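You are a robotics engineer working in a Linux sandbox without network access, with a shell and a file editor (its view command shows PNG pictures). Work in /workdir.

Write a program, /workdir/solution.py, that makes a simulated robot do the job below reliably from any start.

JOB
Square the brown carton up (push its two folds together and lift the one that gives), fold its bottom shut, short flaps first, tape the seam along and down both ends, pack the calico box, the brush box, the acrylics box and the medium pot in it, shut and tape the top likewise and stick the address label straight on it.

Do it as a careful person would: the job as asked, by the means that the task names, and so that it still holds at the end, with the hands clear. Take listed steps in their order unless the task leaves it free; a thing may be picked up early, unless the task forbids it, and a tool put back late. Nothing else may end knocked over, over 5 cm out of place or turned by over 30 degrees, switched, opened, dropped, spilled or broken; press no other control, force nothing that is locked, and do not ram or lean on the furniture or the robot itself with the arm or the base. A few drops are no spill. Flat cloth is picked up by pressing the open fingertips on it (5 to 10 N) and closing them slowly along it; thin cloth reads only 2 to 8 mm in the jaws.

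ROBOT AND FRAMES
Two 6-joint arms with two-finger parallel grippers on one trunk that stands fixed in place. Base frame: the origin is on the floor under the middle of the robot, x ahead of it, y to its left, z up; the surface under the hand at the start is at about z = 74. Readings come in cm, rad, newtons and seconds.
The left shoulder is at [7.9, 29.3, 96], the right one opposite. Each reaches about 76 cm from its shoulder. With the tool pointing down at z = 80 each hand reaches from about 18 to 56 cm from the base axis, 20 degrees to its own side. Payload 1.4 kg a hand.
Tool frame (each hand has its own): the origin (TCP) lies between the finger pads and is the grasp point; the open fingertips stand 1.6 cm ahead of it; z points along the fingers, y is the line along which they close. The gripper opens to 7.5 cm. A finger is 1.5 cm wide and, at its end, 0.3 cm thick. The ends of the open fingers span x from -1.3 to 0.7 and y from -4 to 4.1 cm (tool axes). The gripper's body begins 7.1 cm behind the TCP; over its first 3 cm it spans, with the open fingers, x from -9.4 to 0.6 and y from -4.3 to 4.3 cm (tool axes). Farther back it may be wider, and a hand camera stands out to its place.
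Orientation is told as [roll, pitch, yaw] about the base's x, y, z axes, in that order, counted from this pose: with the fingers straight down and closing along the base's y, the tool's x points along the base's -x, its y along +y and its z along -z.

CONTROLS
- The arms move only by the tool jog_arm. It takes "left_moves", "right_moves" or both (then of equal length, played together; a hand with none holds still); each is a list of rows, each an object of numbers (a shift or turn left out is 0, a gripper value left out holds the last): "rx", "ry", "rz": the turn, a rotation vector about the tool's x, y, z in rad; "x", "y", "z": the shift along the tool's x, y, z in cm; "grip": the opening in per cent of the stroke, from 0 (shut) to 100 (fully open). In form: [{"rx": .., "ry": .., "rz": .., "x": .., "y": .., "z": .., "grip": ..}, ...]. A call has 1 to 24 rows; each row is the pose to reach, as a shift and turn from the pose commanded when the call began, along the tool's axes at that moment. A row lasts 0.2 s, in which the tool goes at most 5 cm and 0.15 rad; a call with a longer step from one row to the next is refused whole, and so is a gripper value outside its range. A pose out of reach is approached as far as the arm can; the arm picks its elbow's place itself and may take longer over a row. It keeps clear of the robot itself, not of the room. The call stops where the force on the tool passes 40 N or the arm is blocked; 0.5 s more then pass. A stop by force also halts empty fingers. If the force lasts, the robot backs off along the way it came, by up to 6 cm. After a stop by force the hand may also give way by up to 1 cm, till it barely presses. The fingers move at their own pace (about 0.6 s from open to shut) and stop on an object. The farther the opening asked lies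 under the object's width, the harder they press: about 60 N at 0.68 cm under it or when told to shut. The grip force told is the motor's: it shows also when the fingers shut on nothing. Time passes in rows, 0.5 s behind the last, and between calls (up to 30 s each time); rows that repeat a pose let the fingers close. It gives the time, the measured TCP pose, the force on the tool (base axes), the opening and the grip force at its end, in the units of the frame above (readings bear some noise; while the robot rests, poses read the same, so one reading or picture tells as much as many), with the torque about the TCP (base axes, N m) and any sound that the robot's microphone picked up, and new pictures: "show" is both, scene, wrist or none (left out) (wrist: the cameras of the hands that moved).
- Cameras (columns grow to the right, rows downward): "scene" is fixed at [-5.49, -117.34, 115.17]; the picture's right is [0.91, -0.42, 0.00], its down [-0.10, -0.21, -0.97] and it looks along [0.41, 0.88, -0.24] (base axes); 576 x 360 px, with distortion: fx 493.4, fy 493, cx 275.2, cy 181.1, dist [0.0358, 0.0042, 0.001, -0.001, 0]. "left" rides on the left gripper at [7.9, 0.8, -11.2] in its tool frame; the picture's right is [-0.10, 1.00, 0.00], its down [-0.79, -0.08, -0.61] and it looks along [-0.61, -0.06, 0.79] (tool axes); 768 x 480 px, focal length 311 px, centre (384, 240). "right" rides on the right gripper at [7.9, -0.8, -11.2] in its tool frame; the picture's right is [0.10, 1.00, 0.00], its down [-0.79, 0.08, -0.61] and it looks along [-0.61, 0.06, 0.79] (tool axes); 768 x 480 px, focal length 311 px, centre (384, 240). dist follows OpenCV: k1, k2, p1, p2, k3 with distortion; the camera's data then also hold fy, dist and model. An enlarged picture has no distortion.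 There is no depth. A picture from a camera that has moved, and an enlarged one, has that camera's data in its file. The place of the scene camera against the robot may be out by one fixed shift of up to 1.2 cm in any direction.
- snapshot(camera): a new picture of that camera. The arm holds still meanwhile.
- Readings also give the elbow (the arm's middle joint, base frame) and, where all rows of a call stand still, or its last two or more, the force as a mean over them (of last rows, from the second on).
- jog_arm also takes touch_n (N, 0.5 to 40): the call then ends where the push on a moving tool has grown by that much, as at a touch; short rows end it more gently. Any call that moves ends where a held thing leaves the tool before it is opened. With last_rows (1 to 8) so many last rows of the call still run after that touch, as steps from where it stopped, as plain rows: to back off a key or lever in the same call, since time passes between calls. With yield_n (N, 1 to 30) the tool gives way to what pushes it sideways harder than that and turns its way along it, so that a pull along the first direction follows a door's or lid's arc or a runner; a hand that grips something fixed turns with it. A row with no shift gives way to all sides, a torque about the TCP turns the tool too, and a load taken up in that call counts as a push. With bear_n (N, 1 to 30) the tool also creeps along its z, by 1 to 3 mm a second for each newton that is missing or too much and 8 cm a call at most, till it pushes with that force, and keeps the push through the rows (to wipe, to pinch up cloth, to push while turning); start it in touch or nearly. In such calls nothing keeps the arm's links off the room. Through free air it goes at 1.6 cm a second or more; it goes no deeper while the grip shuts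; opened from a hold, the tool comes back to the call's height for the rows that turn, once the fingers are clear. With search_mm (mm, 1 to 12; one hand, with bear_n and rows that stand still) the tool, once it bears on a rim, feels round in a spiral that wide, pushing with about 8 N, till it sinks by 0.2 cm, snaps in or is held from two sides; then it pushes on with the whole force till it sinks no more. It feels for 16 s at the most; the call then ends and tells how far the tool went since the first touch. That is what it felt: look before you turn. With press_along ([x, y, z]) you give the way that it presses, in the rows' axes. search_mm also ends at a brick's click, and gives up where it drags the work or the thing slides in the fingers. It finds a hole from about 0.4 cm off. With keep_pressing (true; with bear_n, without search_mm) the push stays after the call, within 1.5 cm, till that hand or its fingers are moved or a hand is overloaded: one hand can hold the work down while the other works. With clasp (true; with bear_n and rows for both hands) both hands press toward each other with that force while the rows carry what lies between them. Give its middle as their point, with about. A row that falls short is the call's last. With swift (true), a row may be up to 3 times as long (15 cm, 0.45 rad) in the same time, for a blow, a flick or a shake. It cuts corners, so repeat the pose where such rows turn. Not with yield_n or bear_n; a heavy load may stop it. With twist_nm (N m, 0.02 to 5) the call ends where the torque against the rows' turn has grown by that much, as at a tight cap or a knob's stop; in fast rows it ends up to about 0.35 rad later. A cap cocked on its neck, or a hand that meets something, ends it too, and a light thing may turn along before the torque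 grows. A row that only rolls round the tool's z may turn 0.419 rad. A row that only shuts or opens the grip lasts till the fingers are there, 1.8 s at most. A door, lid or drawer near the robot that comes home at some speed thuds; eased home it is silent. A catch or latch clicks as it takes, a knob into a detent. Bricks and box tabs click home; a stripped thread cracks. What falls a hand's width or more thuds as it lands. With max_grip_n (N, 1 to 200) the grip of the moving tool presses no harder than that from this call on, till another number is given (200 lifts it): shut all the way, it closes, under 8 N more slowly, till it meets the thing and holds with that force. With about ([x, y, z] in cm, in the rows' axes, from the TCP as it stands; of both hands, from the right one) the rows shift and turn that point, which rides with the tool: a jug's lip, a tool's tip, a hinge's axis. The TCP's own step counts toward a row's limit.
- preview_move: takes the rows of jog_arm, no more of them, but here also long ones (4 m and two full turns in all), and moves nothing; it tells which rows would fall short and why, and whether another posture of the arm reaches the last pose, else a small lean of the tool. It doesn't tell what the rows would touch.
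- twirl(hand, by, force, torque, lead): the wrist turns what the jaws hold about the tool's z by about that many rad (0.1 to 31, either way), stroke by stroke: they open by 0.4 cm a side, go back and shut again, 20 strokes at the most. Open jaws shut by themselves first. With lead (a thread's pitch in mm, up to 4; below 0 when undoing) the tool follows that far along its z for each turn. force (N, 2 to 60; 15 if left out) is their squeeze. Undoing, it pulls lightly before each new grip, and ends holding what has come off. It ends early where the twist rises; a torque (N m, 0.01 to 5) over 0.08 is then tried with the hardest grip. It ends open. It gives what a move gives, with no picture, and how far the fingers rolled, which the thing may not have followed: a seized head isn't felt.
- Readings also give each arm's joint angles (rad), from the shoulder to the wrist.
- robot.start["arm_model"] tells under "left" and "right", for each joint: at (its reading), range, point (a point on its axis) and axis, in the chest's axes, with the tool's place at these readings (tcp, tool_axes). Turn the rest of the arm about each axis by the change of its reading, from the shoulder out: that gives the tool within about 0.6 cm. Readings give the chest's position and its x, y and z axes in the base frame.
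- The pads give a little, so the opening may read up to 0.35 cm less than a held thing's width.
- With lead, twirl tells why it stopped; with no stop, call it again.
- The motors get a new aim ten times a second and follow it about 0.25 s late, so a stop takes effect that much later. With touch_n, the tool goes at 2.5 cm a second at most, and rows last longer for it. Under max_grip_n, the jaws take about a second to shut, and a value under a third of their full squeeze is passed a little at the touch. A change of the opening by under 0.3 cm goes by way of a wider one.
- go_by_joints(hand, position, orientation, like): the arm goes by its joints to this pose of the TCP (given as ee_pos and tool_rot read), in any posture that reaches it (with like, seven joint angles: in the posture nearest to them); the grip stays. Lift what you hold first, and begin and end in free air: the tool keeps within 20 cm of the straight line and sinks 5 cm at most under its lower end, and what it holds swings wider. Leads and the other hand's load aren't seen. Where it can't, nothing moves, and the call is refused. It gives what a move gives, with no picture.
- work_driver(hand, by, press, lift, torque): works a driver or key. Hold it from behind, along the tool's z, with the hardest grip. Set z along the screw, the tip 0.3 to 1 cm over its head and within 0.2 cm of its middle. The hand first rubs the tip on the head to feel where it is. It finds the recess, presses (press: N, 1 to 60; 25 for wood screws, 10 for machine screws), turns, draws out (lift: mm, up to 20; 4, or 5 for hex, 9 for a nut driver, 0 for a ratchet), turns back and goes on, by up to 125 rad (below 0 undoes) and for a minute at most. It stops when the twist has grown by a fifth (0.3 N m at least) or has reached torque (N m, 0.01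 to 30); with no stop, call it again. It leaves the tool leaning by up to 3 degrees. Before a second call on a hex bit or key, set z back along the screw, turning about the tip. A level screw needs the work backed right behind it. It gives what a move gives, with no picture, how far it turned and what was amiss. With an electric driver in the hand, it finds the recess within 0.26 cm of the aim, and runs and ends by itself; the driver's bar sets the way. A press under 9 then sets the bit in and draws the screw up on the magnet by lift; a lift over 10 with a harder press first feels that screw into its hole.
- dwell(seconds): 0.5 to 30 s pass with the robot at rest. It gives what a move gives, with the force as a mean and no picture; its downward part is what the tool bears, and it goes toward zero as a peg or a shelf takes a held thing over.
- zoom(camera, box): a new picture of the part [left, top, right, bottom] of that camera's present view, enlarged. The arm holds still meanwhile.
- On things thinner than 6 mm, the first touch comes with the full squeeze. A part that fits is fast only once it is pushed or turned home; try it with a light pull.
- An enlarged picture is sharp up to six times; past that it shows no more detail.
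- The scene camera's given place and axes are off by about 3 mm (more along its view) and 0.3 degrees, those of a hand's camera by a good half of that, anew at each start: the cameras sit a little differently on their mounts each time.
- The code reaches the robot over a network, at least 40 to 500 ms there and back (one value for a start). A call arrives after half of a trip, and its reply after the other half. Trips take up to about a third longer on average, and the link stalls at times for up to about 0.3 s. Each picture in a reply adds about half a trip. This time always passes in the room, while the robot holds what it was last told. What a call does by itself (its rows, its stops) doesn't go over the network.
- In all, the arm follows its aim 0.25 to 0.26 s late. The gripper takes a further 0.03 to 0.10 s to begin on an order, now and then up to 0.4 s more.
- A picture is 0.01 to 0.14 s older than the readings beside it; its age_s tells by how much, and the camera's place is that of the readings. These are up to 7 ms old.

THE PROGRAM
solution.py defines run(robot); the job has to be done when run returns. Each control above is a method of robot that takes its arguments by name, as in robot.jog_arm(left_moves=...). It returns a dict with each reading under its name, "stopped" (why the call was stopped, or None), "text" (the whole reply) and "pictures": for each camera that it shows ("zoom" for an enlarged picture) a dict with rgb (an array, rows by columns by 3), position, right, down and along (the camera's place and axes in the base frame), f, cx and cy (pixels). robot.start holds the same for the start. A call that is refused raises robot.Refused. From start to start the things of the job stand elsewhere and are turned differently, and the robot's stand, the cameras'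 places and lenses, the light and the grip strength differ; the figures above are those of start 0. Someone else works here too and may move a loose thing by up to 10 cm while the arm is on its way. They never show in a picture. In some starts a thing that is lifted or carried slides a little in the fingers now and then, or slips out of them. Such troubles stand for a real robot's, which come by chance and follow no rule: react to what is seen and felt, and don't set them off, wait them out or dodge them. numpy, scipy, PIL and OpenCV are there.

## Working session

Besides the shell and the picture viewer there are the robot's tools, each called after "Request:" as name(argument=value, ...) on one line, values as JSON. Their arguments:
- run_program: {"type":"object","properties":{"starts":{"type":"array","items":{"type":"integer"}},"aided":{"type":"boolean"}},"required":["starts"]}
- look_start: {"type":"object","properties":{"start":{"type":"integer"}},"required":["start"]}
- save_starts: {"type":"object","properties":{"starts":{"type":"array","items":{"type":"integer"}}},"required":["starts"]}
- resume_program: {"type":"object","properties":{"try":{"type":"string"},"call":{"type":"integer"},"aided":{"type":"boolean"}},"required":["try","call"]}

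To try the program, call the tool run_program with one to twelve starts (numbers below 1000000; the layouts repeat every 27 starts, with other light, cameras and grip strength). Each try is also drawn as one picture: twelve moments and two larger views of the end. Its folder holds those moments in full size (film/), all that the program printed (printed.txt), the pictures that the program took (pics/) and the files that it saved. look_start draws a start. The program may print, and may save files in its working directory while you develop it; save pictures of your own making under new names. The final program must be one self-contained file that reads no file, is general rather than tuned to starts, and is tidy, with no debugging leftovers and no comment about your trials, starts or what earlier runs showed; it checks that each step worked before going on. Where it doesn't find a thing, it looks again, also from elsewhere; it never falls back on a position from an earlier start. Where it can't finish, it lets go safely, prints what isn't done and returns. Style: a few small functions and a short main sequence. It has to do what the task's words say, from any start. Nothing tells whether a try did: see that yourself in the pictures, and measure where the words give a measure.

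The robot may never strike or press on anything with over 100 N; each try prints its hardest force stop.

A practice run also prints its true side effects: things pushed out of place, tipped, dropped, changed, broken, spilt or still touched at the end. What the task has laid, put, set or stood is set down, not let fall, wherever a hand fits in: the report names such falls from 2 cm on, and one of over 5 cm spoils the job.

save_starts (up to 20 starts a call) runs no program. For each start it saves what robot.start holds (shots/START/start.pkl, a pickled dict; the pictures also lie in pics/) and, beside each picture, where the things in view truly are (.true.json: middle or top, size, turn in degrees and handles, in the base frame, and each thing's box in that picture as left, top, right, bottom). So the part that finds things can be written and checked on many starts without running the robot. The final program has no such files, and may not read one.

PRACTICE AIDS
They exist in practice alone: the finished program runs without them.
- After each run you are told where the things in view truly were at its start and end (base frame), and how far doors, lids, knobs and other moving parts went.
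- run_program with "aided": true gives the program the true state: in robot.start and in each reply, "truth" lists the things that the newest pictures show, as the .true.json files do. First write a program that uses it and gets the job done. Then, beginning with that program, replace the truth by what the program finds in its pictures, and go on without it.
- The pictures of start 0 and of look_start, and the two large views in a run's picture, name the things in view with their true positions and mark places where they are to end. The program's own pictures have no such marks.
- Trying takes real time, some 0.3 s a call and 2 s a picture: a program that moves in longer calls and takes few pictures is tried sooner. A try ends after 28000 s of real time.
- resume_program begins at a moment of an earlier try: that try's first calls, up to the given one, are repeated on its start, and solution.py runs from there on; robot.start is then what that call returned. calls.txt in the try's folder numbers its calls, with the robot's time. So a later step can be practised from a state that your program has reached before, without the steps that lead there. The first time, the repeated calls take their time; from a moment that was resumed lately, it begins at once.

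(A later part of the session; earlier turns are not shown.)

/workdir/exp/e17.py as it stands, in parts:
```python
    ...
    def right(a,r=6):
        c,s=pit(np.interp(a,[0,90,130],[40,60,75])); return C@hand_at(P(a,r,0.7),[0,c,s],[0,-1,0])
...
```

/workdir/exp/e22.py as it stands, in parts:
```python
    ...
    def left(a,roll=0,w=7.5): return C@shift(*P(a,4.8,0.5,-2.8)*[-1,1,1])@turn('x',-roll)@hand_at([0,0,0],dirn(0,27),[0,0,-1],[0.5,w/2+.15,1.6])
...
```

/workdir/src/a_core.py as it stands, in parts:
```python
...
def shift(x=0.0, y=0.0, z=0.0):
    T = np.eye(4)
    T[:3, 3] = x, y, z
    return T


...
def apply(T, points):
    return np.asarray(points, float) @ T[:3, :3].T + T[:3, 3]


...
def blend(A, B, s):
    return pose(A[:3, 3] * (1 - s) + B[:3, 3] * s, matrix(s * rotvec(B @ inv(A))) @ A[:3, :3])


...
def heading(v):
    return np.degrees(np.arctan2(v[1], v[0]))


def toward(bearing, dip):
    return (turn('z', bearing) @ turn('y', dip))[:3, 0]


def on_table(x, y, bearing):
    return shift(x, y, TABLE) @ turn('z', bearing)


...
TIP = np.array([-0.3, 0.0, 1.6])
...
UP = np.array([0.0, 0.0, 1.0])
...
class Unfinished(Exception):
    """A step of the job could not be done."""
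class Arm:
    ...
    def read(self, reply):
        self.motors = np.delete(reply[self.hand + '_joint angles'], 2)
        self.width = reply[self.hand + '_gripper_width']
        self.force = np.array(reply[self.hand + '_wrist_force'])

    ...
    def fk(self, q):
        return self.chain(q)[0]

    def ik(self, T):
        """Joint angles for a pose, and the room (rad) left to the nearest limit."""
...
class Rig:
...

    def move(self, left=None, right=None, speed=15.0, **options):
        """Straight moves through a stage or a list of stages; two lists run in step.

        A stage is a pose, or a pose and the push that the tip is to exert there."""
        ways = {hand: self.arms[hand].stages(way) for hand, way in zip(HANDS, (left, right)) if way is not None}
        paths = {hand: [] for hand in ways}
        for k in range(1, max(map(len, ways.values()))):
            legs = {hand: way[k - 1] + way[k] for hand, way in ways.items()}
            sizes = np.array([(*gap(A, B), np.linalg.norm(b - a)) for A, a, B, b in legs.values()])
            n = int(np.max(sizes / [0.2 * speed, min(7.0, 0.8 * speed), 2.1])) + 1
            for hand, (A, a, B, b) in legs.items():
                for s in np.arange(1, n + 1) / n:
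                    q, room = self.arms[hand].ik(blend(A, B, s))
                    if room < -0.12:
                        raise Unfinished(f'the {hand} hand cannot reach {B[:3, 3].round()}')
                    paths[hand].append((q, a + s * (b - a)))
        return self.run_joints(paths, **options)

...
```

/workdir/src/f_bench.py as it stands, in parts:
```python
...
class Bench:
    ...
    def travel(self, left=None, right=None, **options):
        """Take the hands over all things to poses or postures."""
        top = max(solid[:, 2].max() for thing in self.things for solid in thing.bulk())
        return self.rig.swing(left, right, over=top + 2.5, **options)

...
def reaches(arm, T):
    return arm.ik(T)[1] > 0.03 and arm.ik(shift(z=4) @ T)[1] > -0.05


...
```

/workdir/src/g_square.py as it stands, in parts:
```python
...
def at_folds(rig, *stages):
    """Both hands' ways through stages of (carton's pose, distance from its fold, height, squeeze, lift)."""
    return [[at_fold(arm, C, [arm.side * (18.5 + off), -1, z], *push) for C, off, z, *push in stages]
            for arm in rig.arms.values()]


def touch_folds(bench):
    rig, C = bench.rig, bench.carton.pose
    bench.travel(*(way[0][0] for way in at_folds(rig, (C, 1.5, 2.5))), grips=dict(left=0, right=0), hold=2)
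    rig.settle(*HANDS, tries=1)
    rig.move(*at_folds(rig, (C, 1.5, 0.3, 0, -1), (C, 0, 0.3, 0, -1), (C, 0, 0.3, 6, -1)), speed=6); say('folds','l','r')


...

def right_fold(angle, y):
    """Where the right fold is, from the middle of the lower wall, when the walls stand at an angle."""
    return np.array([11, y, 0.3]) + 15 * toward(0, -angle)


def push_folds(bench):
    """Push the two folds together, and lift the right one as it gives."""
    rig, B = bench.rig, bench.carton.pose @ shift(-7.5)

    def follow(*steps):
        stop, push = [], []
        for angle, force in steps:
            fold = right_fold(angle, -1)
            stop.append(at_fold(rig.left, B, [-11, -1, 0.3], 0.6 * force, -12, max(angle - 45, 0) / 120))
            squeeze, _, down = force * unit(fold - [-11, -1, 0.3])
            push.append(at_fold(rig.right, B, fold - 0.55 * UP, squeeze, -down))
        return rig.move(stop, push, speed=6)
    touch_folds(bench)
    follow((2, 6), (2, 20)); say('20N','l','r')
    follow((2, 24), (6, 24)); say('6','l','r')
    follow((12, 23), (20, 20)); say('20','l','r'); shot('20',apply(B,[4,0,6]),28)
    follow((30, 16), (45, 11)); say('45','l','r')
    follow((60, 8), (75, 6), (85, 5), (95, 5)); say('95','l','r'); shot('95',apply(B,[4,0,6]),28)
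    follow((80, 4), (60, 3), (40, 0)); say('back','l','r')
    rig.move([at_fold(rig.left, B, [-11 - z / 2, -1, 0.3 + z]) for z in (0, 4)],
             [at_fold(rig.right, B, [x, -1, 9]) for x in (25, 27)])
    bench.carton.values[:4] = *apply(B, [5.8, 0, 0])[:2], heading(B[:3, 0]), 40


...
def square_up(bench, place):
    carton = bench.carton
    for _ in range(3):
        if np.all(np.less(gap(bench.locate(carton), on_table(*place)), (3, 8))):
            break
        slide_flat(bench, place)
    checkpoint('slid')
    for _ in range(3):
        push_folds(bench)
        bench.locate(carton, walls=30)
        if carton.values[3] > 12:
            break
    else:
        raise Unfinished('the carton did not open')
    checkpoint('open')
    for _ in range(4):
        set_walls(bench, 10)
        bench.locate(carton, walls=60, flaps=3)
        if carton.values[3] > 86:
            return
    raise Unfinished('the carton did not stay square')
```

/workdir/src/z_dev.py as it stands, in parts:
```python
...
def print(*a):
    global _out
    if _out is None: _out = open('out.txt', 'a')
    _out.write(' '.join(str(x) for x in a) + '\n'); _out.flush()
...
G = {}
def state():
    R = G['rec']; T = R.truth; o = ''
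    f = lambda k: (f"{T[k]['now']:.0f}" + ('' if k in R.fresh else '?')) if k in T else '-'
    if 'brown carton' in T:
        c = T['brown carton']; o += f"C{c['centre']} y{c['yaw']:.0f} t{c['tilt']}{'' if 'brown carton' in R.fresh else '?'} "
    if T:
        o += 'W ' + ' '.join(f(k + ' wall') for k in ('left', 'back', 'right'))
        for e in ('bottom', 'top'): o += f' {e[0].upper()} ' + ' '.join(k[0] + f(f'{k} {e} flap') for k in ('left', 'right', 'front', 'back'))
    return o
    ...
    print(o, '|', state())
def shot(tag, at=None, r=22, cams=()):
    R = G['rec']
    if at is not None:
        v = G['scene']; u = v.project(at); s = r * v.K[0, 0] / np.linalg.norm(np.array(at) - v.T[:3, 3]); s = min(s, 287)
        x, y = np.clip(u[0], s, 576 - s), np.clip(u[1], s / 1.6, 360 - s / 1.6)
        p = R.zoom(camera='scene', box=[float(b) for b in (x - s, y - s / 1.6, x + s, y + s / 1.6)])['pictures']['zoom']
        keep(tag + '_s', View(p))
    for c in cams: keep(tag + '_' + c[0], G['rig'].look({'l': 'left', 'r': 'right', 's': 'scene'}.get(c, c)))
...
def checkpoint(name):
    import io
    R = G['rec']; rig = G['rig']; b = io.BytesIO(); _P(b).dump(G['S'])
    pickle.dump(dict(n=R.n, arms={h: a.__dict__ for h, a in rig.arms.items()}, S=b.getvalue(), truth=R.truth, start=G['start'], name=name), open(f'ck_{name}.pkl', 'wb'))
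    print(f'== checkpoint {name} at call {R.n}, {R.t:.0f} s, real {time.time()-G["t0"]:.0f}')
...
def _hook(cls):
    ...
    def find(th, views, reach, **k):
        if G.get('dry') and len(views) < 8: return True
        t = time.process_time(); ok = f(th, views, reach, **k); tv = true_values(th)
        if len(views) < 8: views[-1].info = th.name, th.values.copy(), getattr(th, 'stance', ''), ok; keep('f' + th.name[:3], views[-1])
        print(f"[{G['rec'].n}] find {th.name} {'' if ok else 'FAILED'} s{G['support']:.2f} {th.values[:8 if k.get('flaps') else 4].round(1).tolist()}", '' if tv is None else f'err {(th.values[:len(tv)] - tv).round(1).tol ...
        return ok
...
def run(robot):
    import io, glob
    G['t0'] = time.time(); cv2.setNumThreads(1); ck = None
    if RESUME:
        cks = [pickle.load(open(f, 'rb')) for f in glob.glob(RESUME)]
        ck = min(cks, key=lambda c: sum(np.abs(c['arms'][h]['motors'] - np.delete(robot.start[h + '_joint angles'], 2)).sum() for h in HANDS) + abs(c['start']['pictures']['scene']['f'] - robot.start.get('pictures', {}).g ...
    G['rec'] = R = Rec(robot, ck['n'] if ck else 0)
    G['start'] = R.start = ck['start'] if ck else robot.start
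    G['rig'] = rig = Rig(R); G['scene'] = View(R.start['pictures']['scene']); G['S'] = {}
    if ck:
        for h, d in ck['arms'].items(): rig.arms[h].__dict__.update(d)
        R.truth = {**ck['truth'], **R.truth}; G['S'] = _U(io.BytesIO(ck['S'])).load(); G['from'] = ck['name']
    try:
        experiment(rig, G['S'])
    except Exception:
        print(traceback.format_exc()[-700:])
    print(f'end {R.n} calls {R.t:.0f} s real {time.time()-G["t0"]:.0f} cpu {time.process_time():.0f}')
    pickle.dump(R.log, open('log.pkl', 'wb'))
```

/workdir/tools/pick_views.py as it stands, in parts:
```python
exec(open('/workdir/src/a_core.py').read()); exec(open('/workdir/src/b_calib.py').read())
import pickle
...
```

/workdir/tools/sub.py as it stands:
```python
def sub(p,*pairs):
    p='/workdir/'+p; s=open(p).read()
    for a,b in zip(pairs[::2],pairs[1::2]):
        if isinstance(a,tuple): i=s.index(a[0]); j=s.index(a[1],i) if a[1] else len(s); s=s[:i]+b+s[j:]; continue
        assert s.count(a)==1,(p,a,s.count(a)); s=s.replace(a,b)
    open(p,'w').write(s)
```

```bash
cd /workdir && ./show 4 450 '*_s' | cut -c1-230
```

```text
05:56:56
## runs/060_start0
[21] find carton  s0.97 [50.8, -23.3, -97.3, 1.9] err [-0.3, -0.0, 0.0, -0.1]  1.6s
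[21] find tape gun  s0.76 [65.6, -48.2, 4.6] err [-0.5, 0.3, 1.6]  1.3s
[21] find address label  s0.92 [61.1, 11.4, -9.2] err [-0.4, 0.1, -0.2]  0.3s
[21] find calico box  s0.97 [40.6, 2.1, 14.4] err [-0.2, 0.1, 0.4]  0.4s
[21] find brush box  s0.92 [42.5, 11.3, 22.0] err [-0.2, 0.0, 0.0]  0.4s
[21] find acrylics box  s0.91 [30.3, 20.4, -3.9] err [-0.2, -0.0, 0.1]  0.3s
[21] find medium pot  s0.71 [57.8, 25.1, -0.5] err [-0.3, -0.0, 2.5]  0.2s
== checkpoint cal at call 21, 29 s, real 68
[24] find calico box  s0.95 [40.4, 1.9, 13.0] err [-0.4, -0.1, -1.0]  0.1s
[ 47.5 -23.5 -78. ] [ 46.5 -15.5 -43. ]
== checkpoint room at call 32, 60 s, real 112
[34] find carton  s0.92 [51.0, -23.3, -96.7, 2.0] err [-0.1, 0.0, 0.7, -0.0]  0.4s
[37 73s] folds | l [51.2 -4.4 76. ] d[-0.4 -0.4  0.3] a[-0.1  0.5 -0.6] F[-1.  7.  0.] w0.0 | r [ 47.  -42.   75.8] d[-0.2 -0.4  0. ] a[-0.5  0.6 -0.6] F[  0. -10.   4.] w0.0 | C[52.0, -16.0, 74.2] y-97 t0 W 2 178 2 B l0 r-0 f0 b0
[38 77s] slid | l [43.5 -4.6 75.9] d[1.6 0.5 0.2] a[ 0.6 -1.8  0.9] F[1. 4. 2.] w0.0 | r [ 49.4 -41.9  75.8] d[-0.3  0.2  0. ] a[0.2 0.9 0.8] F[-2. -7.  1.] w0.0 | C[47.5, -15.4, 74.2] y-82 t0 W 2 178 2 B l0 r-0 f0 b0 T l0 r-0 f0?
[41] find carton  s0.91 [48.7, -22.9, -81.1, 2.0] err [0.1, 0.0, 0.6, -0.0]  0.4s
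== checkpoint slid at call 41, 83 s, real 147
[44 91s] folds | l [45.2 -7.6 77.6] d[ 1.1 -3.4  1.9] a[-7.  -3.7 -1.3] F[-1.  1.  1.] w0.0 | r [ 49.8 -40.7  75.8] d[-0.1  0.9 -0. ] a[1.5 0.2 0.4] F[ 2. -5.  1.] w0.0 | C[47.6, -14.3, 74.2] y-82 t0 W 2 178 2 B l0 r-0 f0 b0? T l0
[45 95s] 20N | l [44.4 -7.1 76.4] d[ 0.4 -2.9  0.7] a[-6.  -1.8 -1.4] F[-2.  8. 10.] w0.0 | r [ 49.6 -39.2  75.8] d[-0.3  2.4  0. ] a[4.5 0.8 1.1] F[  4. -17.   4.] w0.0 | C[47.6, -13.2, 74.2] y-83 t0 W 2 178 2 B l0 r-0 f0 b0? T l
[46 96s] 6 | l [ 43.7 -10.7  77.2] d[-0.4 -6.5  1.5] a[-12.4  -3.1  -4.6] F[-2.  1.  0.] w0.0 | r [ 44.2 -27.6  76.6] d[-5.7 14.  -0.1] a[24.9 13.6  5.4] F[ 1.  0. -0.] w0.0 | C[45.1, -0.8, 74.2] y-89 t0 W 2 178 2 B l0? r0 f0 b0 T
[47 98s] 20 | l [ 43.6 -10.7  77. ] d[-0.5 -6.5  1.3] a[-12.4  -2.5  -3.4] F[-1. -1.  2.] w0.0 | r [ 44.5 -28.7  79.1] d[-5.3 12.  -1.3] a[21.7 13.3  4.2] F[-1.  0. -2.] w0.0 | C[45.1, -0.8, 74.2] y-89 t0 W 2 178 2 B l0? r0 f0 b0 
[49 100s] 45 | l [ 43.8 -10.   76.8] d[-0.3 -5.8  1.1] a[-11.6  -1.6  -2.6] F[-2. -5.  8.] w0.0 | r [ 46.6 -31.2  84.3] d[-2.7  6.1 -1.5] a[11.7  7.   2.5] F[-0.  0. -1.] w0.0 | C[45.2, -0.2, 74.2] y-88 t0 W 2 178 2 B l0? r0 f0 b0
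[50 104s] 95 | l [44.2 -5.8 76.6] d[ 0.1 -2.1  1.1] a[-4.9 -1.4 -0.4] F[ 1. -5.  8.] w0.0 | r [ 46.4 -23.3  89.4] d[-1.   2.2 -0.8] a[4.1 2.8 0.9] F[ 3.  0. -1.] w0.0 | C[45.5, 3.7, 74.2] y-88 t0 W 2 178 2 B l0? r0 f0 b0 T l0? r-0
[52 107s] back | l [44.2 -6.2 76.7] d[ 0.1 -2.   1. ] a[-4.2 -0.7 -1.9] F[-3. -1. 13.] w0.0 | r [ 49.3 -37.7  84.6] d[-0.1  0.4 -0.2] a[1.8 0.  0.5] F[-0.  0. -0.] w0.0 | C[45.5, 3.8, 74.2] y-87 t0 W 2 178 2 B l0? r0 f0 b0 T l0? r
[55] find carton FAILED s0.30 [48.4, -21.2, -81.1, 40.0] err [2.6, -17.5, 6.6, 38.0]  2.3s
[57] find carton  s0.97 [45.5, -4.0, -87.0, 2.7] err [-0.4, -0.3, 0.6, 0.7]  3.7s
[61 135s] folds | l [44.7 14.8 78.8] d[ 1.9 -0.3  3.1] a[-1.5 -3.5 -0. ] F[-8. 14. 23.] w0.0 | r [ 44.4 -24.6  75.8] d[-0.4 -1.8  0. ] a[-2.7  1.5 -0.1] F[ -2. -12.   3.] w0.0 | C[45.5, 3.8, 74.2] y-87 t0? W 2 178 2 B l-0 r0 f0 b0
[62 139s] 20N | l [44.5 14.7 78.3] d[ 1.7 -0.4  2.6] a[-1.5 -3.1 -0.2] F[-7. 19. 32.] w0.0 | r [ 44.5 -24.2  75.8] d[-0.2 -1.4  0. ] a[-2.   1.2  0.2] F[ -2. -24.  -0.] w0.0 | C[45.5, 3.8, 74.2] y-87 t0? W 2 178 2 B l-0 r0 f0 b0 T
   [63] !! stopped in row 4 (left hand): the force on the tool passed its limit at 40 N (the readings are from after the stop); the commanded pose is now the measured one
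[63 140s] 6 | l [43.8 10.2 76.5] d[0. 0. 0.] a[0. 0. 0.] F[-1.  3.  5.] w0.0 | r [ 43.7 -16.2  76.3] d[0. 0. 0.] a[0. 0. 0.] F[-1.  1. -0.] w0.0 | C[45.5, 3.8, 74.2] y-87 t0? W 2 178 2 B l0 r0 f0 b-0 T l-0 r0 f0 b0?
[64 144s] 20 | l [43.7 10.  76.6] d[ 0.9 -5.1  0.9] a[-8.8 -3.6 -3.8] F[ 4. -1.  5.] w0.0 | r [ 44.2 -11.5  81.1] d[-0.5 10.3  0.7] a[21.4 -0.   7.7] F[ 0.  0. -1.] w0.0 | C[45.5, 3.8, 74.2] y-87 t0? W 2 178 2 B l0 r0 f0 b-0 T l-0
[66 146s] 45 | l [43.6 10.4 76.6] d[ 0.8 -4.6  0.8] a[-8.4 -3.3 -3.5] F[ 4. -4.  6.] w0.0 | r [ 44.3 -13.   85.5] d[-0.2  5.4 -0.4] a[11.5 -0.1  3. ] F[-1. -0. -2.] w0.0 | C[45.5, 3.8, 74.2] y-87 t0? W 2 178 2 B l0 r0 f0 b-0 T l-0
[67 150s] 95 | l [43.1 12.6 76.2] d[ 0.2 -3.   0.7] a[-4.8 -2.3 -2.8] F[ 1. -5. 11.] w0.0 | r [43.8 -4.4 89.5] d[-0.1  2.  -0.7] a[ 4.7 -0.3  0.8] F[-3. -2. -2.] w0.0 | C[45.5, 3.8, 74.2] y-87 t0? W 2 178 2 B l0 r0 f0 b-0 T l-0 r0
[69 153s] back | l [43.1 12.  76.6] d[ 0.3 -3.1  0.8] a[-4.7 -0.7 -0.7] F[-0. -3.  9.] w0.0 | r [ 45.  -19.4  84.6] d[ 0.5 -0.1 -0.3] a[ 2.2 -0.7  0.9] F[3. 1. 0.] w0.0 | C[45.5, 3.8, 74.2] y-87 t0? W 2 178 2 B l0 r0 f0 b-0 T l-0 
[72] find carton  s0.92 [45.9, 4.2, -90.7, 2.4] err [0.2, -0.0, 0.4, 0.4]  2.3s
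[75 169s] folds | l [43.8 24.8 75.5] d[-0.7  1.4 -0.2] a[2.2 1.3 0.2] F[-1. 12.  8.] w0.0 | r [ 43.9 -12.9  76.1] d[-0.1  1.5  0.3] a[ 3.2  0.3 -0.1] F[-2. -5.  0.] w0.0 | C[45.5, 3.8, 74.2] y-87 t0? W 2 178 2 B l0 r0 f0 b-0 T l-0
[76 173s] 20N | l [43.7 24.6 75.4] d[-0.7  1.2 -0.3] a[ 2.2  1.3 -0.1] F[-1. 18. 16.] w0.0 | r [ 44.  -12.5  76.1] d[0.1 2.  0.3] a[4.  0.  0.1] F[ -0. -19.   0.] w0.0 | C[45.5, 3.8, 74.2] y-87 t0? W 2 178 2 B l0 r0 f0 b-0 T l-0 r
   [77] !! stopped in row 4 (right hand): the arm was blocked (hand on something outside); the commanded pose is now the measured one
[77 175s] 6 | l [43.8 24.5 75.5] d[0. 0. 0.] a[0. 0. 0.] F[-1.  4.  5.] w0.0 | r [ 43.9 -12.4  77. ] d[0. 0. 0.] a[0. 0. 0.] F[-1. -2. -1.] w0.0 | C[45.5, 3.8, 74.2] y-87 t0? W 2 178 2 B l0 r0 f0 b-0 T l-0 r0 f0? b-0
[78 178s] 20 | l [43.7 24.6 75.4] d[-0.7  1.2 -0.3] a[2.3 1.5 0.1] F[-3. 16. 16.] w0.0 | r [ 44.  -12.2  80. ] d[ 0.   1.4 -0.4] a[3.4 0.3 2.9] F[ -0. -19.   0.] w0.0 | C[45.5, 3.8, 74.2] y-87 t0? W 2 178 2 B l0 r0 f0 b-0 T l-0 r0
[80 181s] 45 | l [43.7 24.9 75.3] d[-0.7  1.5 -0.4] a[2.6 1.5 0.3] F[-2.  9. 17.] w0.0 | r [ 43.8 -11.3  85.5] d[-0.2 -1.2 -0.3] a[-1.9  0.9  0.5] F[ -3. -15.   2.] w0.0 | C[45.5, 3.8, 74.2] y-87 t0? W 2 178 2 B l0 r0 f0 b-0 T l-0
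[81 184s] 95 | l [43.7 25.3 75.3] d[-0.7  1.4 -0.3] a[1.9 2.7 1.3] F[-2.  7. 15.] w0.0 | r [44.5 -8.3 91.7] d[  0.5 -10.1   1.6] a[-19.1   1.3  -1.7] F[ -1. -21.   9.] w0.0 | C[45.5, 3.8, 74.2] y-87 t0? W 2 178 2 B l0 r0 f0 b-0 T 
[83 188s] back | l [43.8 24.7 75.5] d[-0.6  1.3 -0.2] a[3.1 1.1 1.2] F[ 1.  3. 14.] w0.0 | r [ 43.8 -11.7  84.3] d[-0.2 -0.8 -0.5] a[-0.7  1.1  0.3] F[ 2. -0.  0.] w0.0 | C[46.1, 13.6, 76.6] y-91 t13 W 2 178 2 B l0 r0 f0 b-0 T l-0
[86] find carton  s0.93 [46.0, 3.7, -90.1, 2.7] err [-0.2, -0.4, 0.1, 0.7]  2.1s
Traceback (most recent call last):
  File "solution.py", line 1180, in run
    experiment(rig, G['S'])
    ~~~~~~~~~~^^^^^^^^^^^^^
  File "solution.py", line 1224, in experiment
    square_up(b,S['flat']); checkpoint('square')
    ~~~~~~~~~^^^^^^^^^^^^^
  File "solution.py", line 1059, in square_up
    raise Unfinished('the carton did not open')
<run_path>.Unfinished: the carton did not open

end 86 calls 195 s real 371 cpu 28
## runs/060_start21
[21] find carton  s0.97 [53.8, -33.1, -101.6, 1.9]   1.6s
[21] find tape gun  s0.85 [66.3, -60.2, 15.5] err [-0.7, 0.1, 1.5]  1.0s
[21] find address label  s0.94 [58.2, 6.8, 13.9] err [-0.3, -0.1, -0.1]  0.3s
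[21] find calico box  s0.95 [48.3, -4.5, 13.5] err [-0.2, -0.0, -0.5]  0.4s
[21] find brush box  s0.95 [38.7, -0.9, 50.5] err [-0.2, -0.1, -0.5]  0.4s
[21] find acrylics box  s0.92 [40.0, 19.6, -29.4] err [-0.0, -0.2, -0.4]  0.4s
[21] find medium pot  s0.89 [49.1, 12.9, 0.0] err [-0.0, -0.2, 1.0]  0.3s
== checkpoint cal at call 21, 29 s, real 69
[23] find calico box  s0.93 [48.6, -4.3, 12.4] err [0.1, 0.2, -1.6]  0.1s
bench, thing, lambda: bench.places(thing, wish, range(-90, 91, 15), others))
    ~~~~~^^^^^^^^^^^^^^^^^^^^^^^^^^^^^^^^^^^^^^^^^^^^^^^^^^^^^^^^^^^^^^^^^^^^^^^^^^^^^
  File "solution.py", line 929, in carry
    if take(bench, thing, arm, grasp):
       ~~~~^^^^^^^^^^^^^^^^^^^^^^^^^^
  File "solution.py", line 910, in take
    rig.move(**{hand: thing.pose @ grasp @ shift(z=-4)}, grips={hand: thing.size[1] + 1.6}, hold=2)
    ~~~~~~~~^^^^^^^^^^^^^^^^^^^^^^^^^^^^^^^^^^^^^^^^^^^^^^^^^^^^^^^^^^^^^^^^^^^^^^^^^^^^^^^^^^^^^^^
  File "solution.py", line 320, in move
    raise Unfinished(f'the {hand} hand cannot reach {B[:3, 3].round()}')
<run_path>.Unfinished: the right hand cannot reach [48. -4. 80.]

end 23 calls 48 s real 92 cpu 15
```

View /workdir/tmp/a.png

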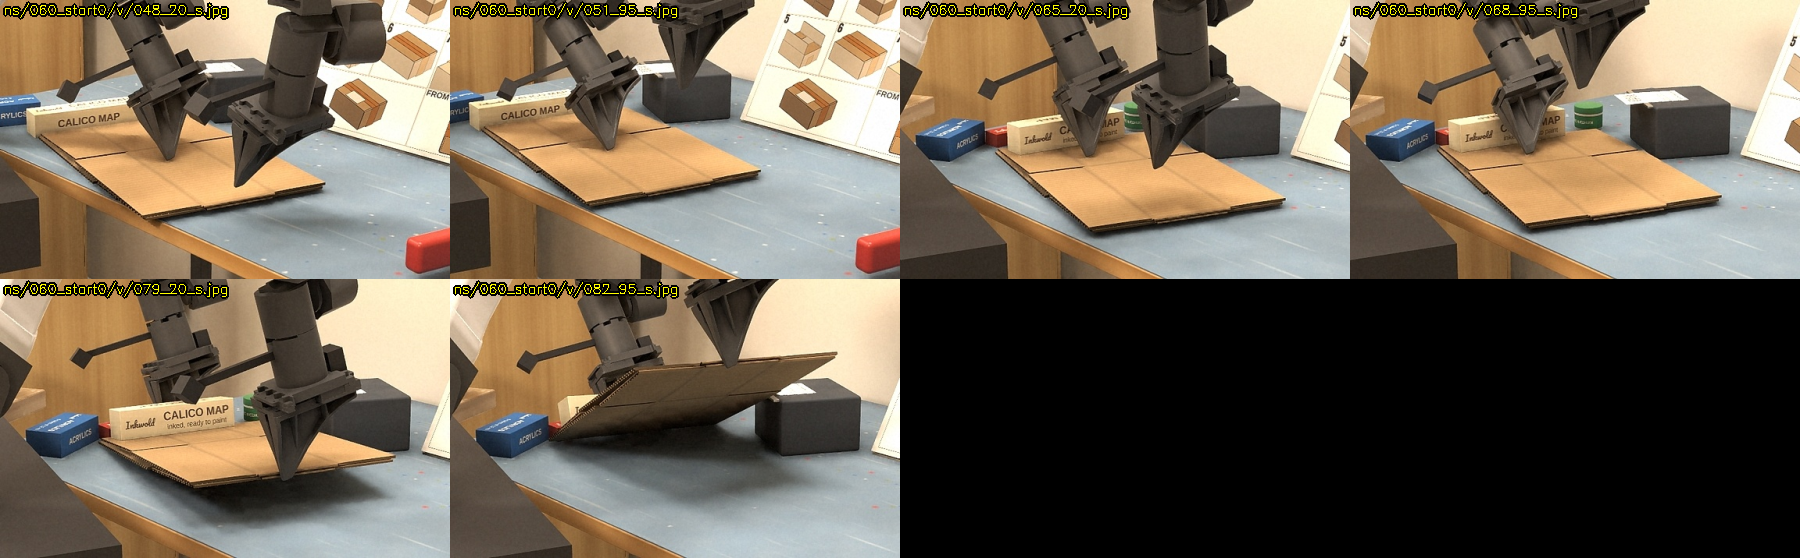

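```bash
cd /workdir && python3 - <<'E'
exec(open('/workdir/tools/sub.py').read())
sub('src/z_dev.py',("def state():","def shot("),'''def _v(a, k=1): return ','.join(f'{x:.{k}f}' for x in a).replace('-0.0', '0').replace('0.', '.') if np.abs(a).max() < 10 else ','.join(f'{x:.{k}f}' for x in a)
def state():
    R = G['rec']; T = R.truth; b = G['S'].get('bench'); o = ''
    f = lambda k: f"{abs(T[k]['now']):.0f}" if k in R.fresh else '?'
    if not T or not b: return o
    if 'brown carton' in R.fresh: c = T['brown carton']; o += f"C{_v(c['centre'])} y{c['yaw']:.0f} t{c['tilt']} "
    o += 'W' + f('left wall' if 'left wall' in R.fresh else 'right wall')
    e = {'bottom up': 'bottom', 'upright': 'top'}.get(b.carton.stance)
    if e: o += ' F ' + ' '.join(f(f'{k} {e} flap') for k in (('right', 'back', 'left', 'front') if e == 'top' else ('right', 'front', 'left', 'back')))
    return o
def say(tag, *hands):
    R = G['rec']; rig = G['rig']; o = f'[{R.n}] {tag}'
    for h in hands:
        a = rig.arms[{'l': 'left', 'r': 'right'}.get(h, h)]; g = a.fk(a.goal)
        o += f" {h[0]} d{_v(apply(a.pose, a.tip) - apply(g, a.tip))} F{_v(a.force, 0)}"
    print(o, '|', state())
''',"""{th.values[:8 if k.get('flaps') else 4].round(1).tolist()}", '' if tv is None else f'err {(th.values[:len(tv)] - tv).round(1).tolist()}', state().split(' W ')[-1] if k.get('flaps') else '', f'{time.process_time()-t:.1f}s')""",
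"""{_v(th.values[:4])} {_v(th.values[4:8], 0) if k.get('flaps') else ''}", '' if tv is None else f'err {_v(th.values[:len(tv)] - tv)}', state().split('W')[-1] if k.get('flaps') else '')""",
"""        print(f"[{G['rec'].n}] find {th.name} ""","""        if len(views) < 8 or not ok: print(f"[{G['rec'].n}] find {th.name[:6]} """)
sub('src/f_bench.py',"    return arm.ik(T)[1] > 0.03 and arm.ik(shift(z=4) @ T)[1] > -0.05",
"    farther = shift(*toward(heading(T[:3, 3] - arm.base), 0) + 4 * UP)\n    return arm.ik(T)[1] > 0.05 and arm.ik(farther @ T)[1] > -0.03")
sub('src/g_square.py',("def touch_folds","def right_fold"),'''def span(rig):
    return np.linalg.norm(apply(rig.left.pose, TIP) - apply(rig.right.pose, TIP))


def touch_folds(bench):
    """Take the flat carton between the fingertips; tells whether it is between them."""
    rig, C = bench.rig, bench.carton.pose
    bench.travel(*(way[0][0] for way in at_folds(rig, (C, 1.8, 2.5))), grips=dict(left=0, right=0))
    rig.move(*at_folds(rig, (C, 1.8, 0.3), (C, 1.6, 0.3, 0, -4), (C, 0, 0.3, 3, -4), (C, 0, 0.3, 9, -4)), speed=7); say('folds','l','r'); print(span(rig))
    return span(rig) > 36.3


def slide_flat(bench, place):
    """Slide the flat carton between the fingertips to a place."""
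    rig, C, goal = bench.rig, bench.carton.pose, on_table(*place)
    if touch_folds(bench):
        rig.move(*at_folds(rig, *((blend(C, goal, s), 0, 0.5, 8) for s in np.linspace(0, 1, 5))), speed=8)
        bench.carton.values[:3], C = place, goal
    rig.move(*at_folds(rig, (C, 0, 0.5), (C, 1, 1), (C, 1.5, 3)))


''',("    touch_folds(bench)\n    follow((2, 6)","    follow((80, 4)"),'''    if not touch_folds(bench): raise Unfinished('touch')
    follow((2, 9), (2, 19)); say('19N','l','r')
    follow((8, 27), brisk=True); say('8','l','r')
    follow((20, 23), brisk=True); say('20','l','r')
    follow((30, 18), (45, 12)); say('45','l','r'); print(span(rig))
    if span(rig) > 36.3: raise Unfinished('flat')
    follow((60, 8), (75, 6), (85, 5), (95, 5)); say('95','l','r'); shot('95',apply(B,[4,0,6]),28)
''',"def follow(*steps):","def follow(*steps, brisk=False):","        return rig.move(stop, push, speed=6)","        return rig.move(stop, push, **(dict(speed=25, ramp=9, hold=0) if brisk else dict(speed=8)))",
"    for _ in range(3):\n        push_folds","    for _ in range(1):\n        push_folds","    checkpoint('slid')\n","    checkpoint('slid')\n    square2(bench)\ndef square2(bench):\n    carton = bench.carton\n")
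sub('src/a_core.py',"speed=15.0, **options","speed=15.0, ramp=2.1, **options","0.8 * speed), 2.1]","0.8 * speed), ramp]")
E
cat > exp/m2.py <<'E'
def experiment(rig,S):
    square2(S['bench']); checkpoint('square')
E
./mk exp/m2.py runs/060_start0/ck_slid.pkl
```

```text
05:57:44
## dry resume
37.60982564807724
35.82055514513127
-- open
-- square
end 61 calls 66 s real 2 cpu 2
```

Request:
resume_program(try="060_start0", call=41, aided=true)

```text
start 0: the program ran to its end; ended at 152 s after 22 calls; force stops 0; side effects: none; picture: runs/061_start0/film.png
truly, at the start (base frame, cm): brown carton middle [52.0, -15.9, 74.2], turned -97.0 degrees; calico box middle [40.8, 2.0, 75.8], turned 14.0 degrees; brown carton inside top [47.8, -15.3, 81.8], turned -97.0 degrees; brush box middle [42.7, 11.3, 75.0], turned 22.0 degrees; acrylics box middle [30.5, 20.4, 75.7], turned 176.0 degrees; medium pot middle [58.1, 25.1, 75.9], turned -75.0 degrees; address label middle [61.5, 11.3, 81.5], turned -99.0 degrees; brown carton front bottom flap middle [43.4, -14.8, 74.2], turned to 0.0 degrees (shut 90.0, open 0.0); brown carton back bottom flap middle [41.5, -29.6, 75.1], turned to 0.0 degrees (shut 90.0, open 0.0); brown carton left bottom flap middle [44.3, -11.3, 74.8], turned to 0.0 degrees (shut 90.0, open 0.0); brown carton right bottom flap middle [41.5, -33.2, 74.4], turned to -0.0 degrees (shut 90.0, open 0.0); brown carton back wall middle [50.1, -30.7, 75.1], turned to 178.0 degrees (shut 90.0, open 0.0); brown carton left wall middle [52.5, -12.4, 74.8], turned to 2.0 degrees (shut 90.0, open 0.0); brown carton right wall middle [49.7, -34.2, 74.4], turned to 2.0 degrees (shut 90.0, open 0.0); brown carton front top flap middle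 [60.6, -17.0, 74.2], turned to 0.0 degrees (shut 90.0, open 0.0); brown carton back top flap middle [58.7, -31.8, 75.1], turned to 0.0 degrees (shut 90.0, open 0.0)
truly, at the end (base frame, cm): brown carton middle [48.0, -15.6, 74.2], turned -81.0 degrees; calico box middle [41.3, 5.0, 75.8], turned 15.0 degrees; brown carton inside top [43.9, -16.2, 81.9], turned -81.0 degrees; brush box middle [42.6, 11.5, 75.0], turned 21.0 degrees; acrylics box middle [30.5, 20.4, 75.7], turned 176.0 degrees; medium pot middle [58.1, 25.1, 75.9], turned -75.0 degrees; address label middle [61.5, 11.3, 81.5], turned -99.0 degrees; brown carton back bottom flap middle [39.4, -16.3, 89.5], turned to 0.0 degrees (shut 90.0, open 0.0); brown carton back wall middle [47.9, -15.0, 89.5], turned to 87.8 degrees (shut 90.0, open 0.0); brown carton right bottom flap middle [41.5, -27.6, 81.9], turned to 0.0 degrees (shut 90.0, open 0.0); brown carton back top flap middle [56.5, -13.7, 89.5], turned to 0.0 degrees (shut 90.0, open 0.0); brown carton right wall middle [49.7, -26.4, 81.9], turned to 92.2 degrees (shut 90.0, open 0.0); brown carton left bottom flap middle [38.2, -5.5, 81.9], turned to 0.0 degrees (shut 90.0, open 0.0); brown carton right top flap middle [57.8, -25.1, 81.9], turned to -0.0 degrees (shut 90.0, open 0.0); brown carton left wall middle [46.3, -4.2, 81.9], turned to 92.2 degrees (shut 90.0, open 0.0); brown carton front bottom flap middle [39.5, -16.9, 74.2], turned to -0.0 degrees (shut 90.0, open 0.0)
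truly, parts that move: brown carton front bottom flap turns from 90 (shut) to 0 (open) degrees: 0 at the start, 0 to 0.2 on the way, -0 at the end; brown carton back bottom flap turns from 90 (shut) to 0 (open) degrees: 0 at the start, 0 to 0 on the way, 0 at the end; brown carton left bottom flap turns from 90 (shut) to 0 (open) degrees: 0 at the start, 0 to 0 on the way, 0 at the end; brown carton right bottom flap turns from 90 (shut) to 0 (open) degrees: -0 at the start, -0 to -0 on the way, 0 at the end; brown carton back wall turns from 90 (shut) to 0 (open) degrees: 178 at the start, 45 to 178 on the way, 87.8 at the end; brown carton left wall turns from 90 (shut) to 0 (open) degrees: 2 at the start, 2 to 135 on the way, 92.2 at the end; brown carton right wall turns from 90 (shut) to 0 (open) degrees: 2 at the start, 2 to 135 on the way, 92.2 at the end; brown carton front top flap turns from 90 (shut) to 0 (open) degrees: 0 at the start, 0 to 0.2 on the way, 0.2 at the end
```

```bash
cd /workdir && ./show 3 500 | cut -c1-200
```

```text
06:02:15
## runs/061_start0
[43] folds l d-.6,-.7,.1 F-4,11,3 r d.2,-.3,.1 F2,-12,4 | C47.6,-15.7,74.2 y-81 t0 W2
37.310195013393425
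[44] 19N l d-.7,-.7,-.1 F-4,13,14 r d.2,.1,.1 F5,-20,1 | C47.6,-15.6,74.2 y-82 t0 W2
   [45] !! stopped in row 2 (right hand): the arm was blocked (hand on something outside); the commanded pose is now the measured one
[45] 8 l d.0,.0,.0 F-1,3,1 r d.0,.0,.0 F0,-3,-0 | C47.5,-15.6,74.2 y-82 t0 W8
   [46] !! stopped in row 6 (right hand): the arm was blocked (hand on something outside); the commanded pose is now the measured one
[46] 20 l d.0,.0,.0 F-1,2,4 r d.0,.0,.0 F0,-2,0 | C47.7,-15.6,74.2 y-81 t0 W25
[47] 45 l d-.9,-.6,-.2 F-1,4,14 r d.4,1.2,1.6 F0,-9,7 | C47.7,-15.7,74.2 y-81 t0 W53
33.84606498893435
[48] 95 l d-.7,-.8,.0 F1,1,9 r d-.2,.9,-.1 F3,-3,1 | C47.4,-15.9,74.6 y-82 t1 W102
[50] back l d-.9,-.9,-.2 F-2,0,13 r d0,.8,0 F0,-1,1 | C47.7,-15.7,74.2 y-81 t0 W48
[53] find carton  s0.94 48.2,-21.2,-80.0,39.9  err -.4,.2,.7,-.3 
== checkpoint open at call 53, 113 s, real 47
[55] pin l d-.1,-.3,0 F-1,-1,17 | C48.0,-15.7,74.2 y-82 t0 W39
[57] over l d-.1,-.3,0 F-2,-0,15 r d.3,-1.4,2.0 F-1,-9,16 | C48.0,-15.7,74.2 y-82 t0 W135
[60] back l d-.1,-.2,-.1 F-1,-1,16 r d-.3,.3,-.1 F-3,1,0 | C48.0,-15.6,74.2 y-81 t0 W92
[63] find carton  s0.93 47.6,-15.0,-80.9,92.4 1,-1,-1,-0 err -.4,.3,.4,.2 92
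== checkpoint square at call 63, 152 s, real 113
end 63 calls 152 s real 113 cpu 6
```

View /workdir/tmp/a.png

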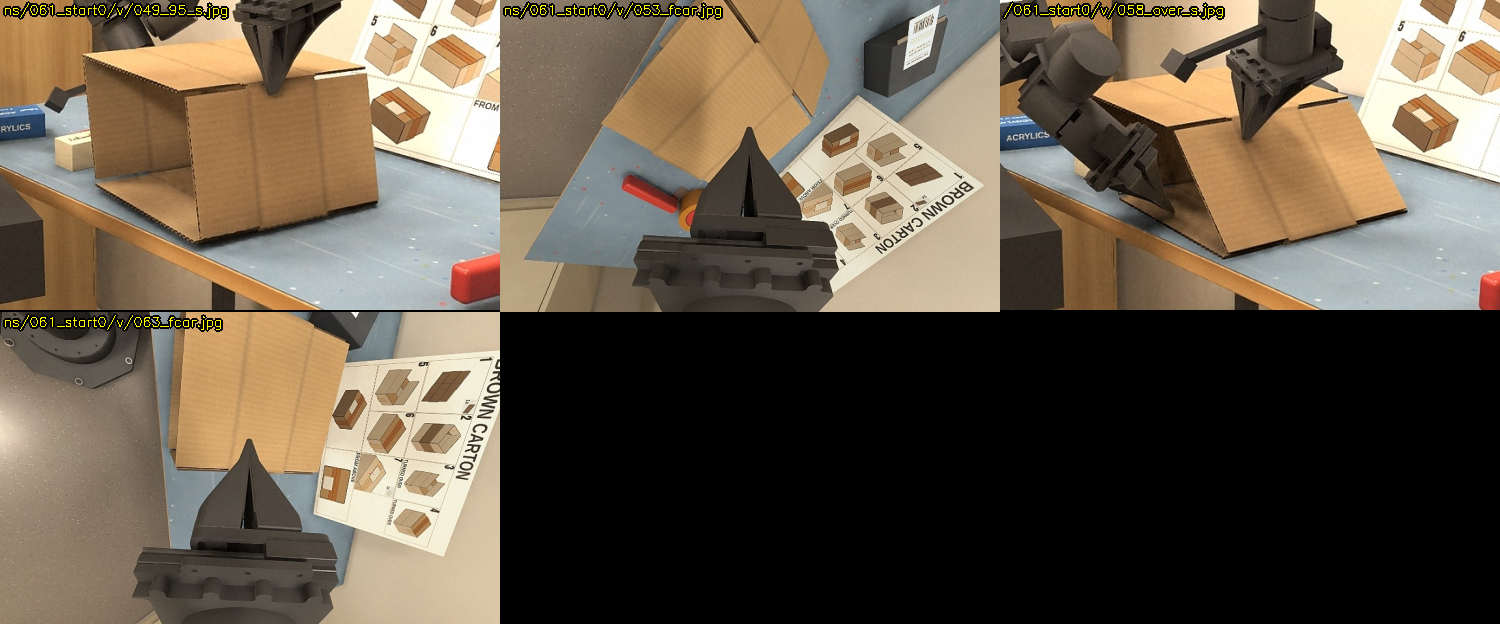

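```bash
cd /workdir && python3 - <<'E'
exec(open('/workdir/tools/sub.py').read())
sub('src/g_square.py',("    follow((2, 9), (2, 19))","    if span(rig) > 36.3: raise"),'''    follow((2, 9), (2, 19)); say('19N','l','r')
    follow((2, 22), (8, 27)); say('8','l','r')
    follow((20, 23)); say('20','l','r')
    follow((30, 18), (45, 12)); say('45','l','r'); print(span(rig)); raise Unfinished('test')
''',"def follow(*steps, brisk=False):","def follow(*steps):","**(dict(speed=25, ramp=9, hold=0) if brisk else dict(speed=8)))","speed=8, swift=True)")
sub('src/a_core.py',"speed=15.0, ramp=2.1, **options","speed=15.0, **options","0.8 * speed), ramp]","0.8 * speed), 2.1]")
sub('src/z_dev.py',"    except Exception:\n        print(traceback.format_exc()[-700:])","    except Exception as e:\n        print('EXC', repr(e), ' > '.join(f'{f.name}:{f.lineno}' for f in traceback.extract_tb(e.__traceback__)[1:]))")
E
./mk exp/m2.py runs/060_start0/ck_slid.pkl nodry
```

```text
06:02:31
```

Request:
resume_program(try="060_start0", call=41, aided=true)

```text
start 0: the program ran to its end; ended at 102 s after 6 calls; force stops 0; side effects: kit carton right is still touched; kit carton left is still touched; picture: runs/062_start0/film.png
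truly, at the start (base frame, cm): brown carton middle [52.0, -15.9, 74.2], turned -97.0 degrees; calico box middle [40.8, 2.0, 75.8], turned 14.0 degrees; brown carton inside top [47.8, -15.3, 81.8], turned -97.0 degrees; brush box middle [42.7, 11.3, 75.0], turned 22.0 degrees; acrylics box middle [30.5, 20.4, 75.7], turned 176.0 degrees; medium pot middle [58.1, 25.1, 75.9], turned -75.0 degrees; address label middle [61.5, 11.3, 81.5], turned -99.0 degrees; brown carton front bottom flap middle [43.4, -14.8, 74.2], turned to 0.0 degrees (shut 90.0, open 0.0); brown carton back bottom flap middle [41.5, -29.6, 75.1], turned to 0.0 degrees (shut 90.0, open 0.0); brown carton left bottom flap middle [44.3, -11.3, 74.8], turned to 0.0 degrees (shut 90.0, open 0.0); brown carton right bottom flap middle [41.5, -33.2, 74.4], turned to -0.0 degrees (shut 90.0, open 0.0); brown carton back wall middle [50.1, -30.7, 75.1], turned to 178.0 degrees (shut 90.0, open 0.0); brown carton left wall middle [52.5, -12.4, 74.8], turned to 2.0 degrees (shut 90.0, open 0.0); brown carton right wall middle [49.7, -34.2, 74.4], turned to 2.0 degrees (shut 90.0, open 0.0); brown carton front top flap middle [60.6, -17.0, 74.2], turned to 0.0 degrees (shut 90.0, open 0.0); brown carton back top flap middle [58.7, -31.8, 75.1], turned to 0.0 degrees (shut 90.0, open 0.0)
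truly, at the end (base frame, cm): brown carton middle [47.7, -15.7, 74.2], turned -81.0 degrees; calico box middle [41.3, 5.0, 75.8], turned 15.0 degrees; brown carton inside top [43.6, -16.4, 81.9], turned -81.0 degrees; brush box middle [42.6, 11.5, 75.0], turned 21.0 degrees; acrylics box middle [30.5, 20.4, 75.7], turned 176.0 degrees; medium pot middle [58.1, 25.1, 75.9], turned -75.0 degrees; address label middle [61.5, 11.3, 81.5], turned -99.0 degrees; brown carton left wall middle [46.6, -9.2, 80.6], turned to 53.3 degrees (shut 90.0, open 0.0); brown carton right wall middle [50.3, -31.2, 80.3], turned to 53.3 degrees (shut 90.0, open 0.0); brown carton left bottom flap middle [38.5, -10.5, 80.6], turned to 0.0 degrees (shut 90.0, open 0.0); brown carton right bottom flap middle [42.1, -32.5, 80.2], turned to -0.0 degrees (shut 90.0, open 0.0); brown carton back wall middle [49.2, -24.6, 86.6], turned to 126.7 degrees (shut 90.0, open 0.0); brown carton left top flap middle [54.8, -7.8, 80.6], turned to 0.0 degrees (shut 90.0, open 0.0); brown carton right top flap middle [58.4, -29.8, 80.2], turned to -0.0 degrees (shut 90.0, open 0.0); brown carton front bottom flap middle [39.2, -17.1, 74.2], turned to 0.1 degrees (shut 90.0, open 0.0); brown carton back bottom flap middle [40.7, -26.0, 86.6], turned to 0.0 degrees (shut 90.0, open 0.0)
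truly, parts that move: brown carton front bottom flap turns from 90 (shut) to 0 (open) degrees: 0 at the start, 0 to 0.1 on the way, 0.1 at the end; brown carton back bottom flap turns from 90 (shut) to 0 (open) degrees: 0 at the start, 0 to 0 on the way, 0 at the end; brown carton left bottom flap turns from 90 (shut) to 0 (open) degrees: 0 at the start, 0 to 0 on the way, 0 at the end; brown carton right bottom flap turns from 90 (shut) to 0 (open) degrees: -0 at the start, -0 to -0 on the way, -0 at the end; brown carton back wall turns from 90 (shut) to 0 (open) degrees: 178 at the start, 126.7 to 178 on the way, 126.7 at the end; brown carton left wall turns from 90 (shut) to 0 (open) degrees: 2 at the start, 2 to 53.3 on the way, 53.3 at the end; brown carton right wall turns from 90 (shut) to 0 (open) degrees: 2 at the start, 2 to 53.3 on the way, 53.3 at the end; brown carton front top flap turns from 90 (shut) to 0 (open) degrees: 0 at the start, 0 to 0 on the way, 0 at the end
```

```bash
cd /workdir && ./show 3 500 | cut -c1-200
```

```text
06:03:49
## runs/062_start0
[43] folds l d-.6,-.7,0 F-2,10,6 r d.1,-.3,.1 F4,-11,2 | C47.5,-15.7,74.2 y-81 t0 W2
37.306354697021504
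[44] 19N l d-.7,-.8,-.1 F-4,13,14 r d.2,.1,.1 F5,-20,1 | C47.5,-15.7,74.2 y-82 t0 W2
   [45] !! stopped in row 6 (right hand): the arm was blocked (hand on something outside); the commanded pose is now the measured one
[45] 8 l d.0,.0,.0 F0,3,2 r d.0,.0,.0 F0,-4,-0 | C47.5,-15.6,74.2 y-82 t0 W8
   [46] !! stopped in row 12 (right hand): the arm was blocked (hand on something outside); the commanded pose is now the measured one
[46] 20 l d.0,.0,.0 F0,3,4 r d.0,.0,.0 F1,-4,1 | C47.7,-15.6,74.2 y-81 t0 W26
[47] 45 l d-.9,-.7,-.1 F-1,4,15 r d.4,1.2,1.6 F2,-8,7 | C47.7,-15.7,74.2 y-81 t0 W53
33.777580138526716
EXC Unfinished('test') experiment:1233 > square2:1064 > push_folds:1024
end 47 calls 102 s real 31 cpu 1
```

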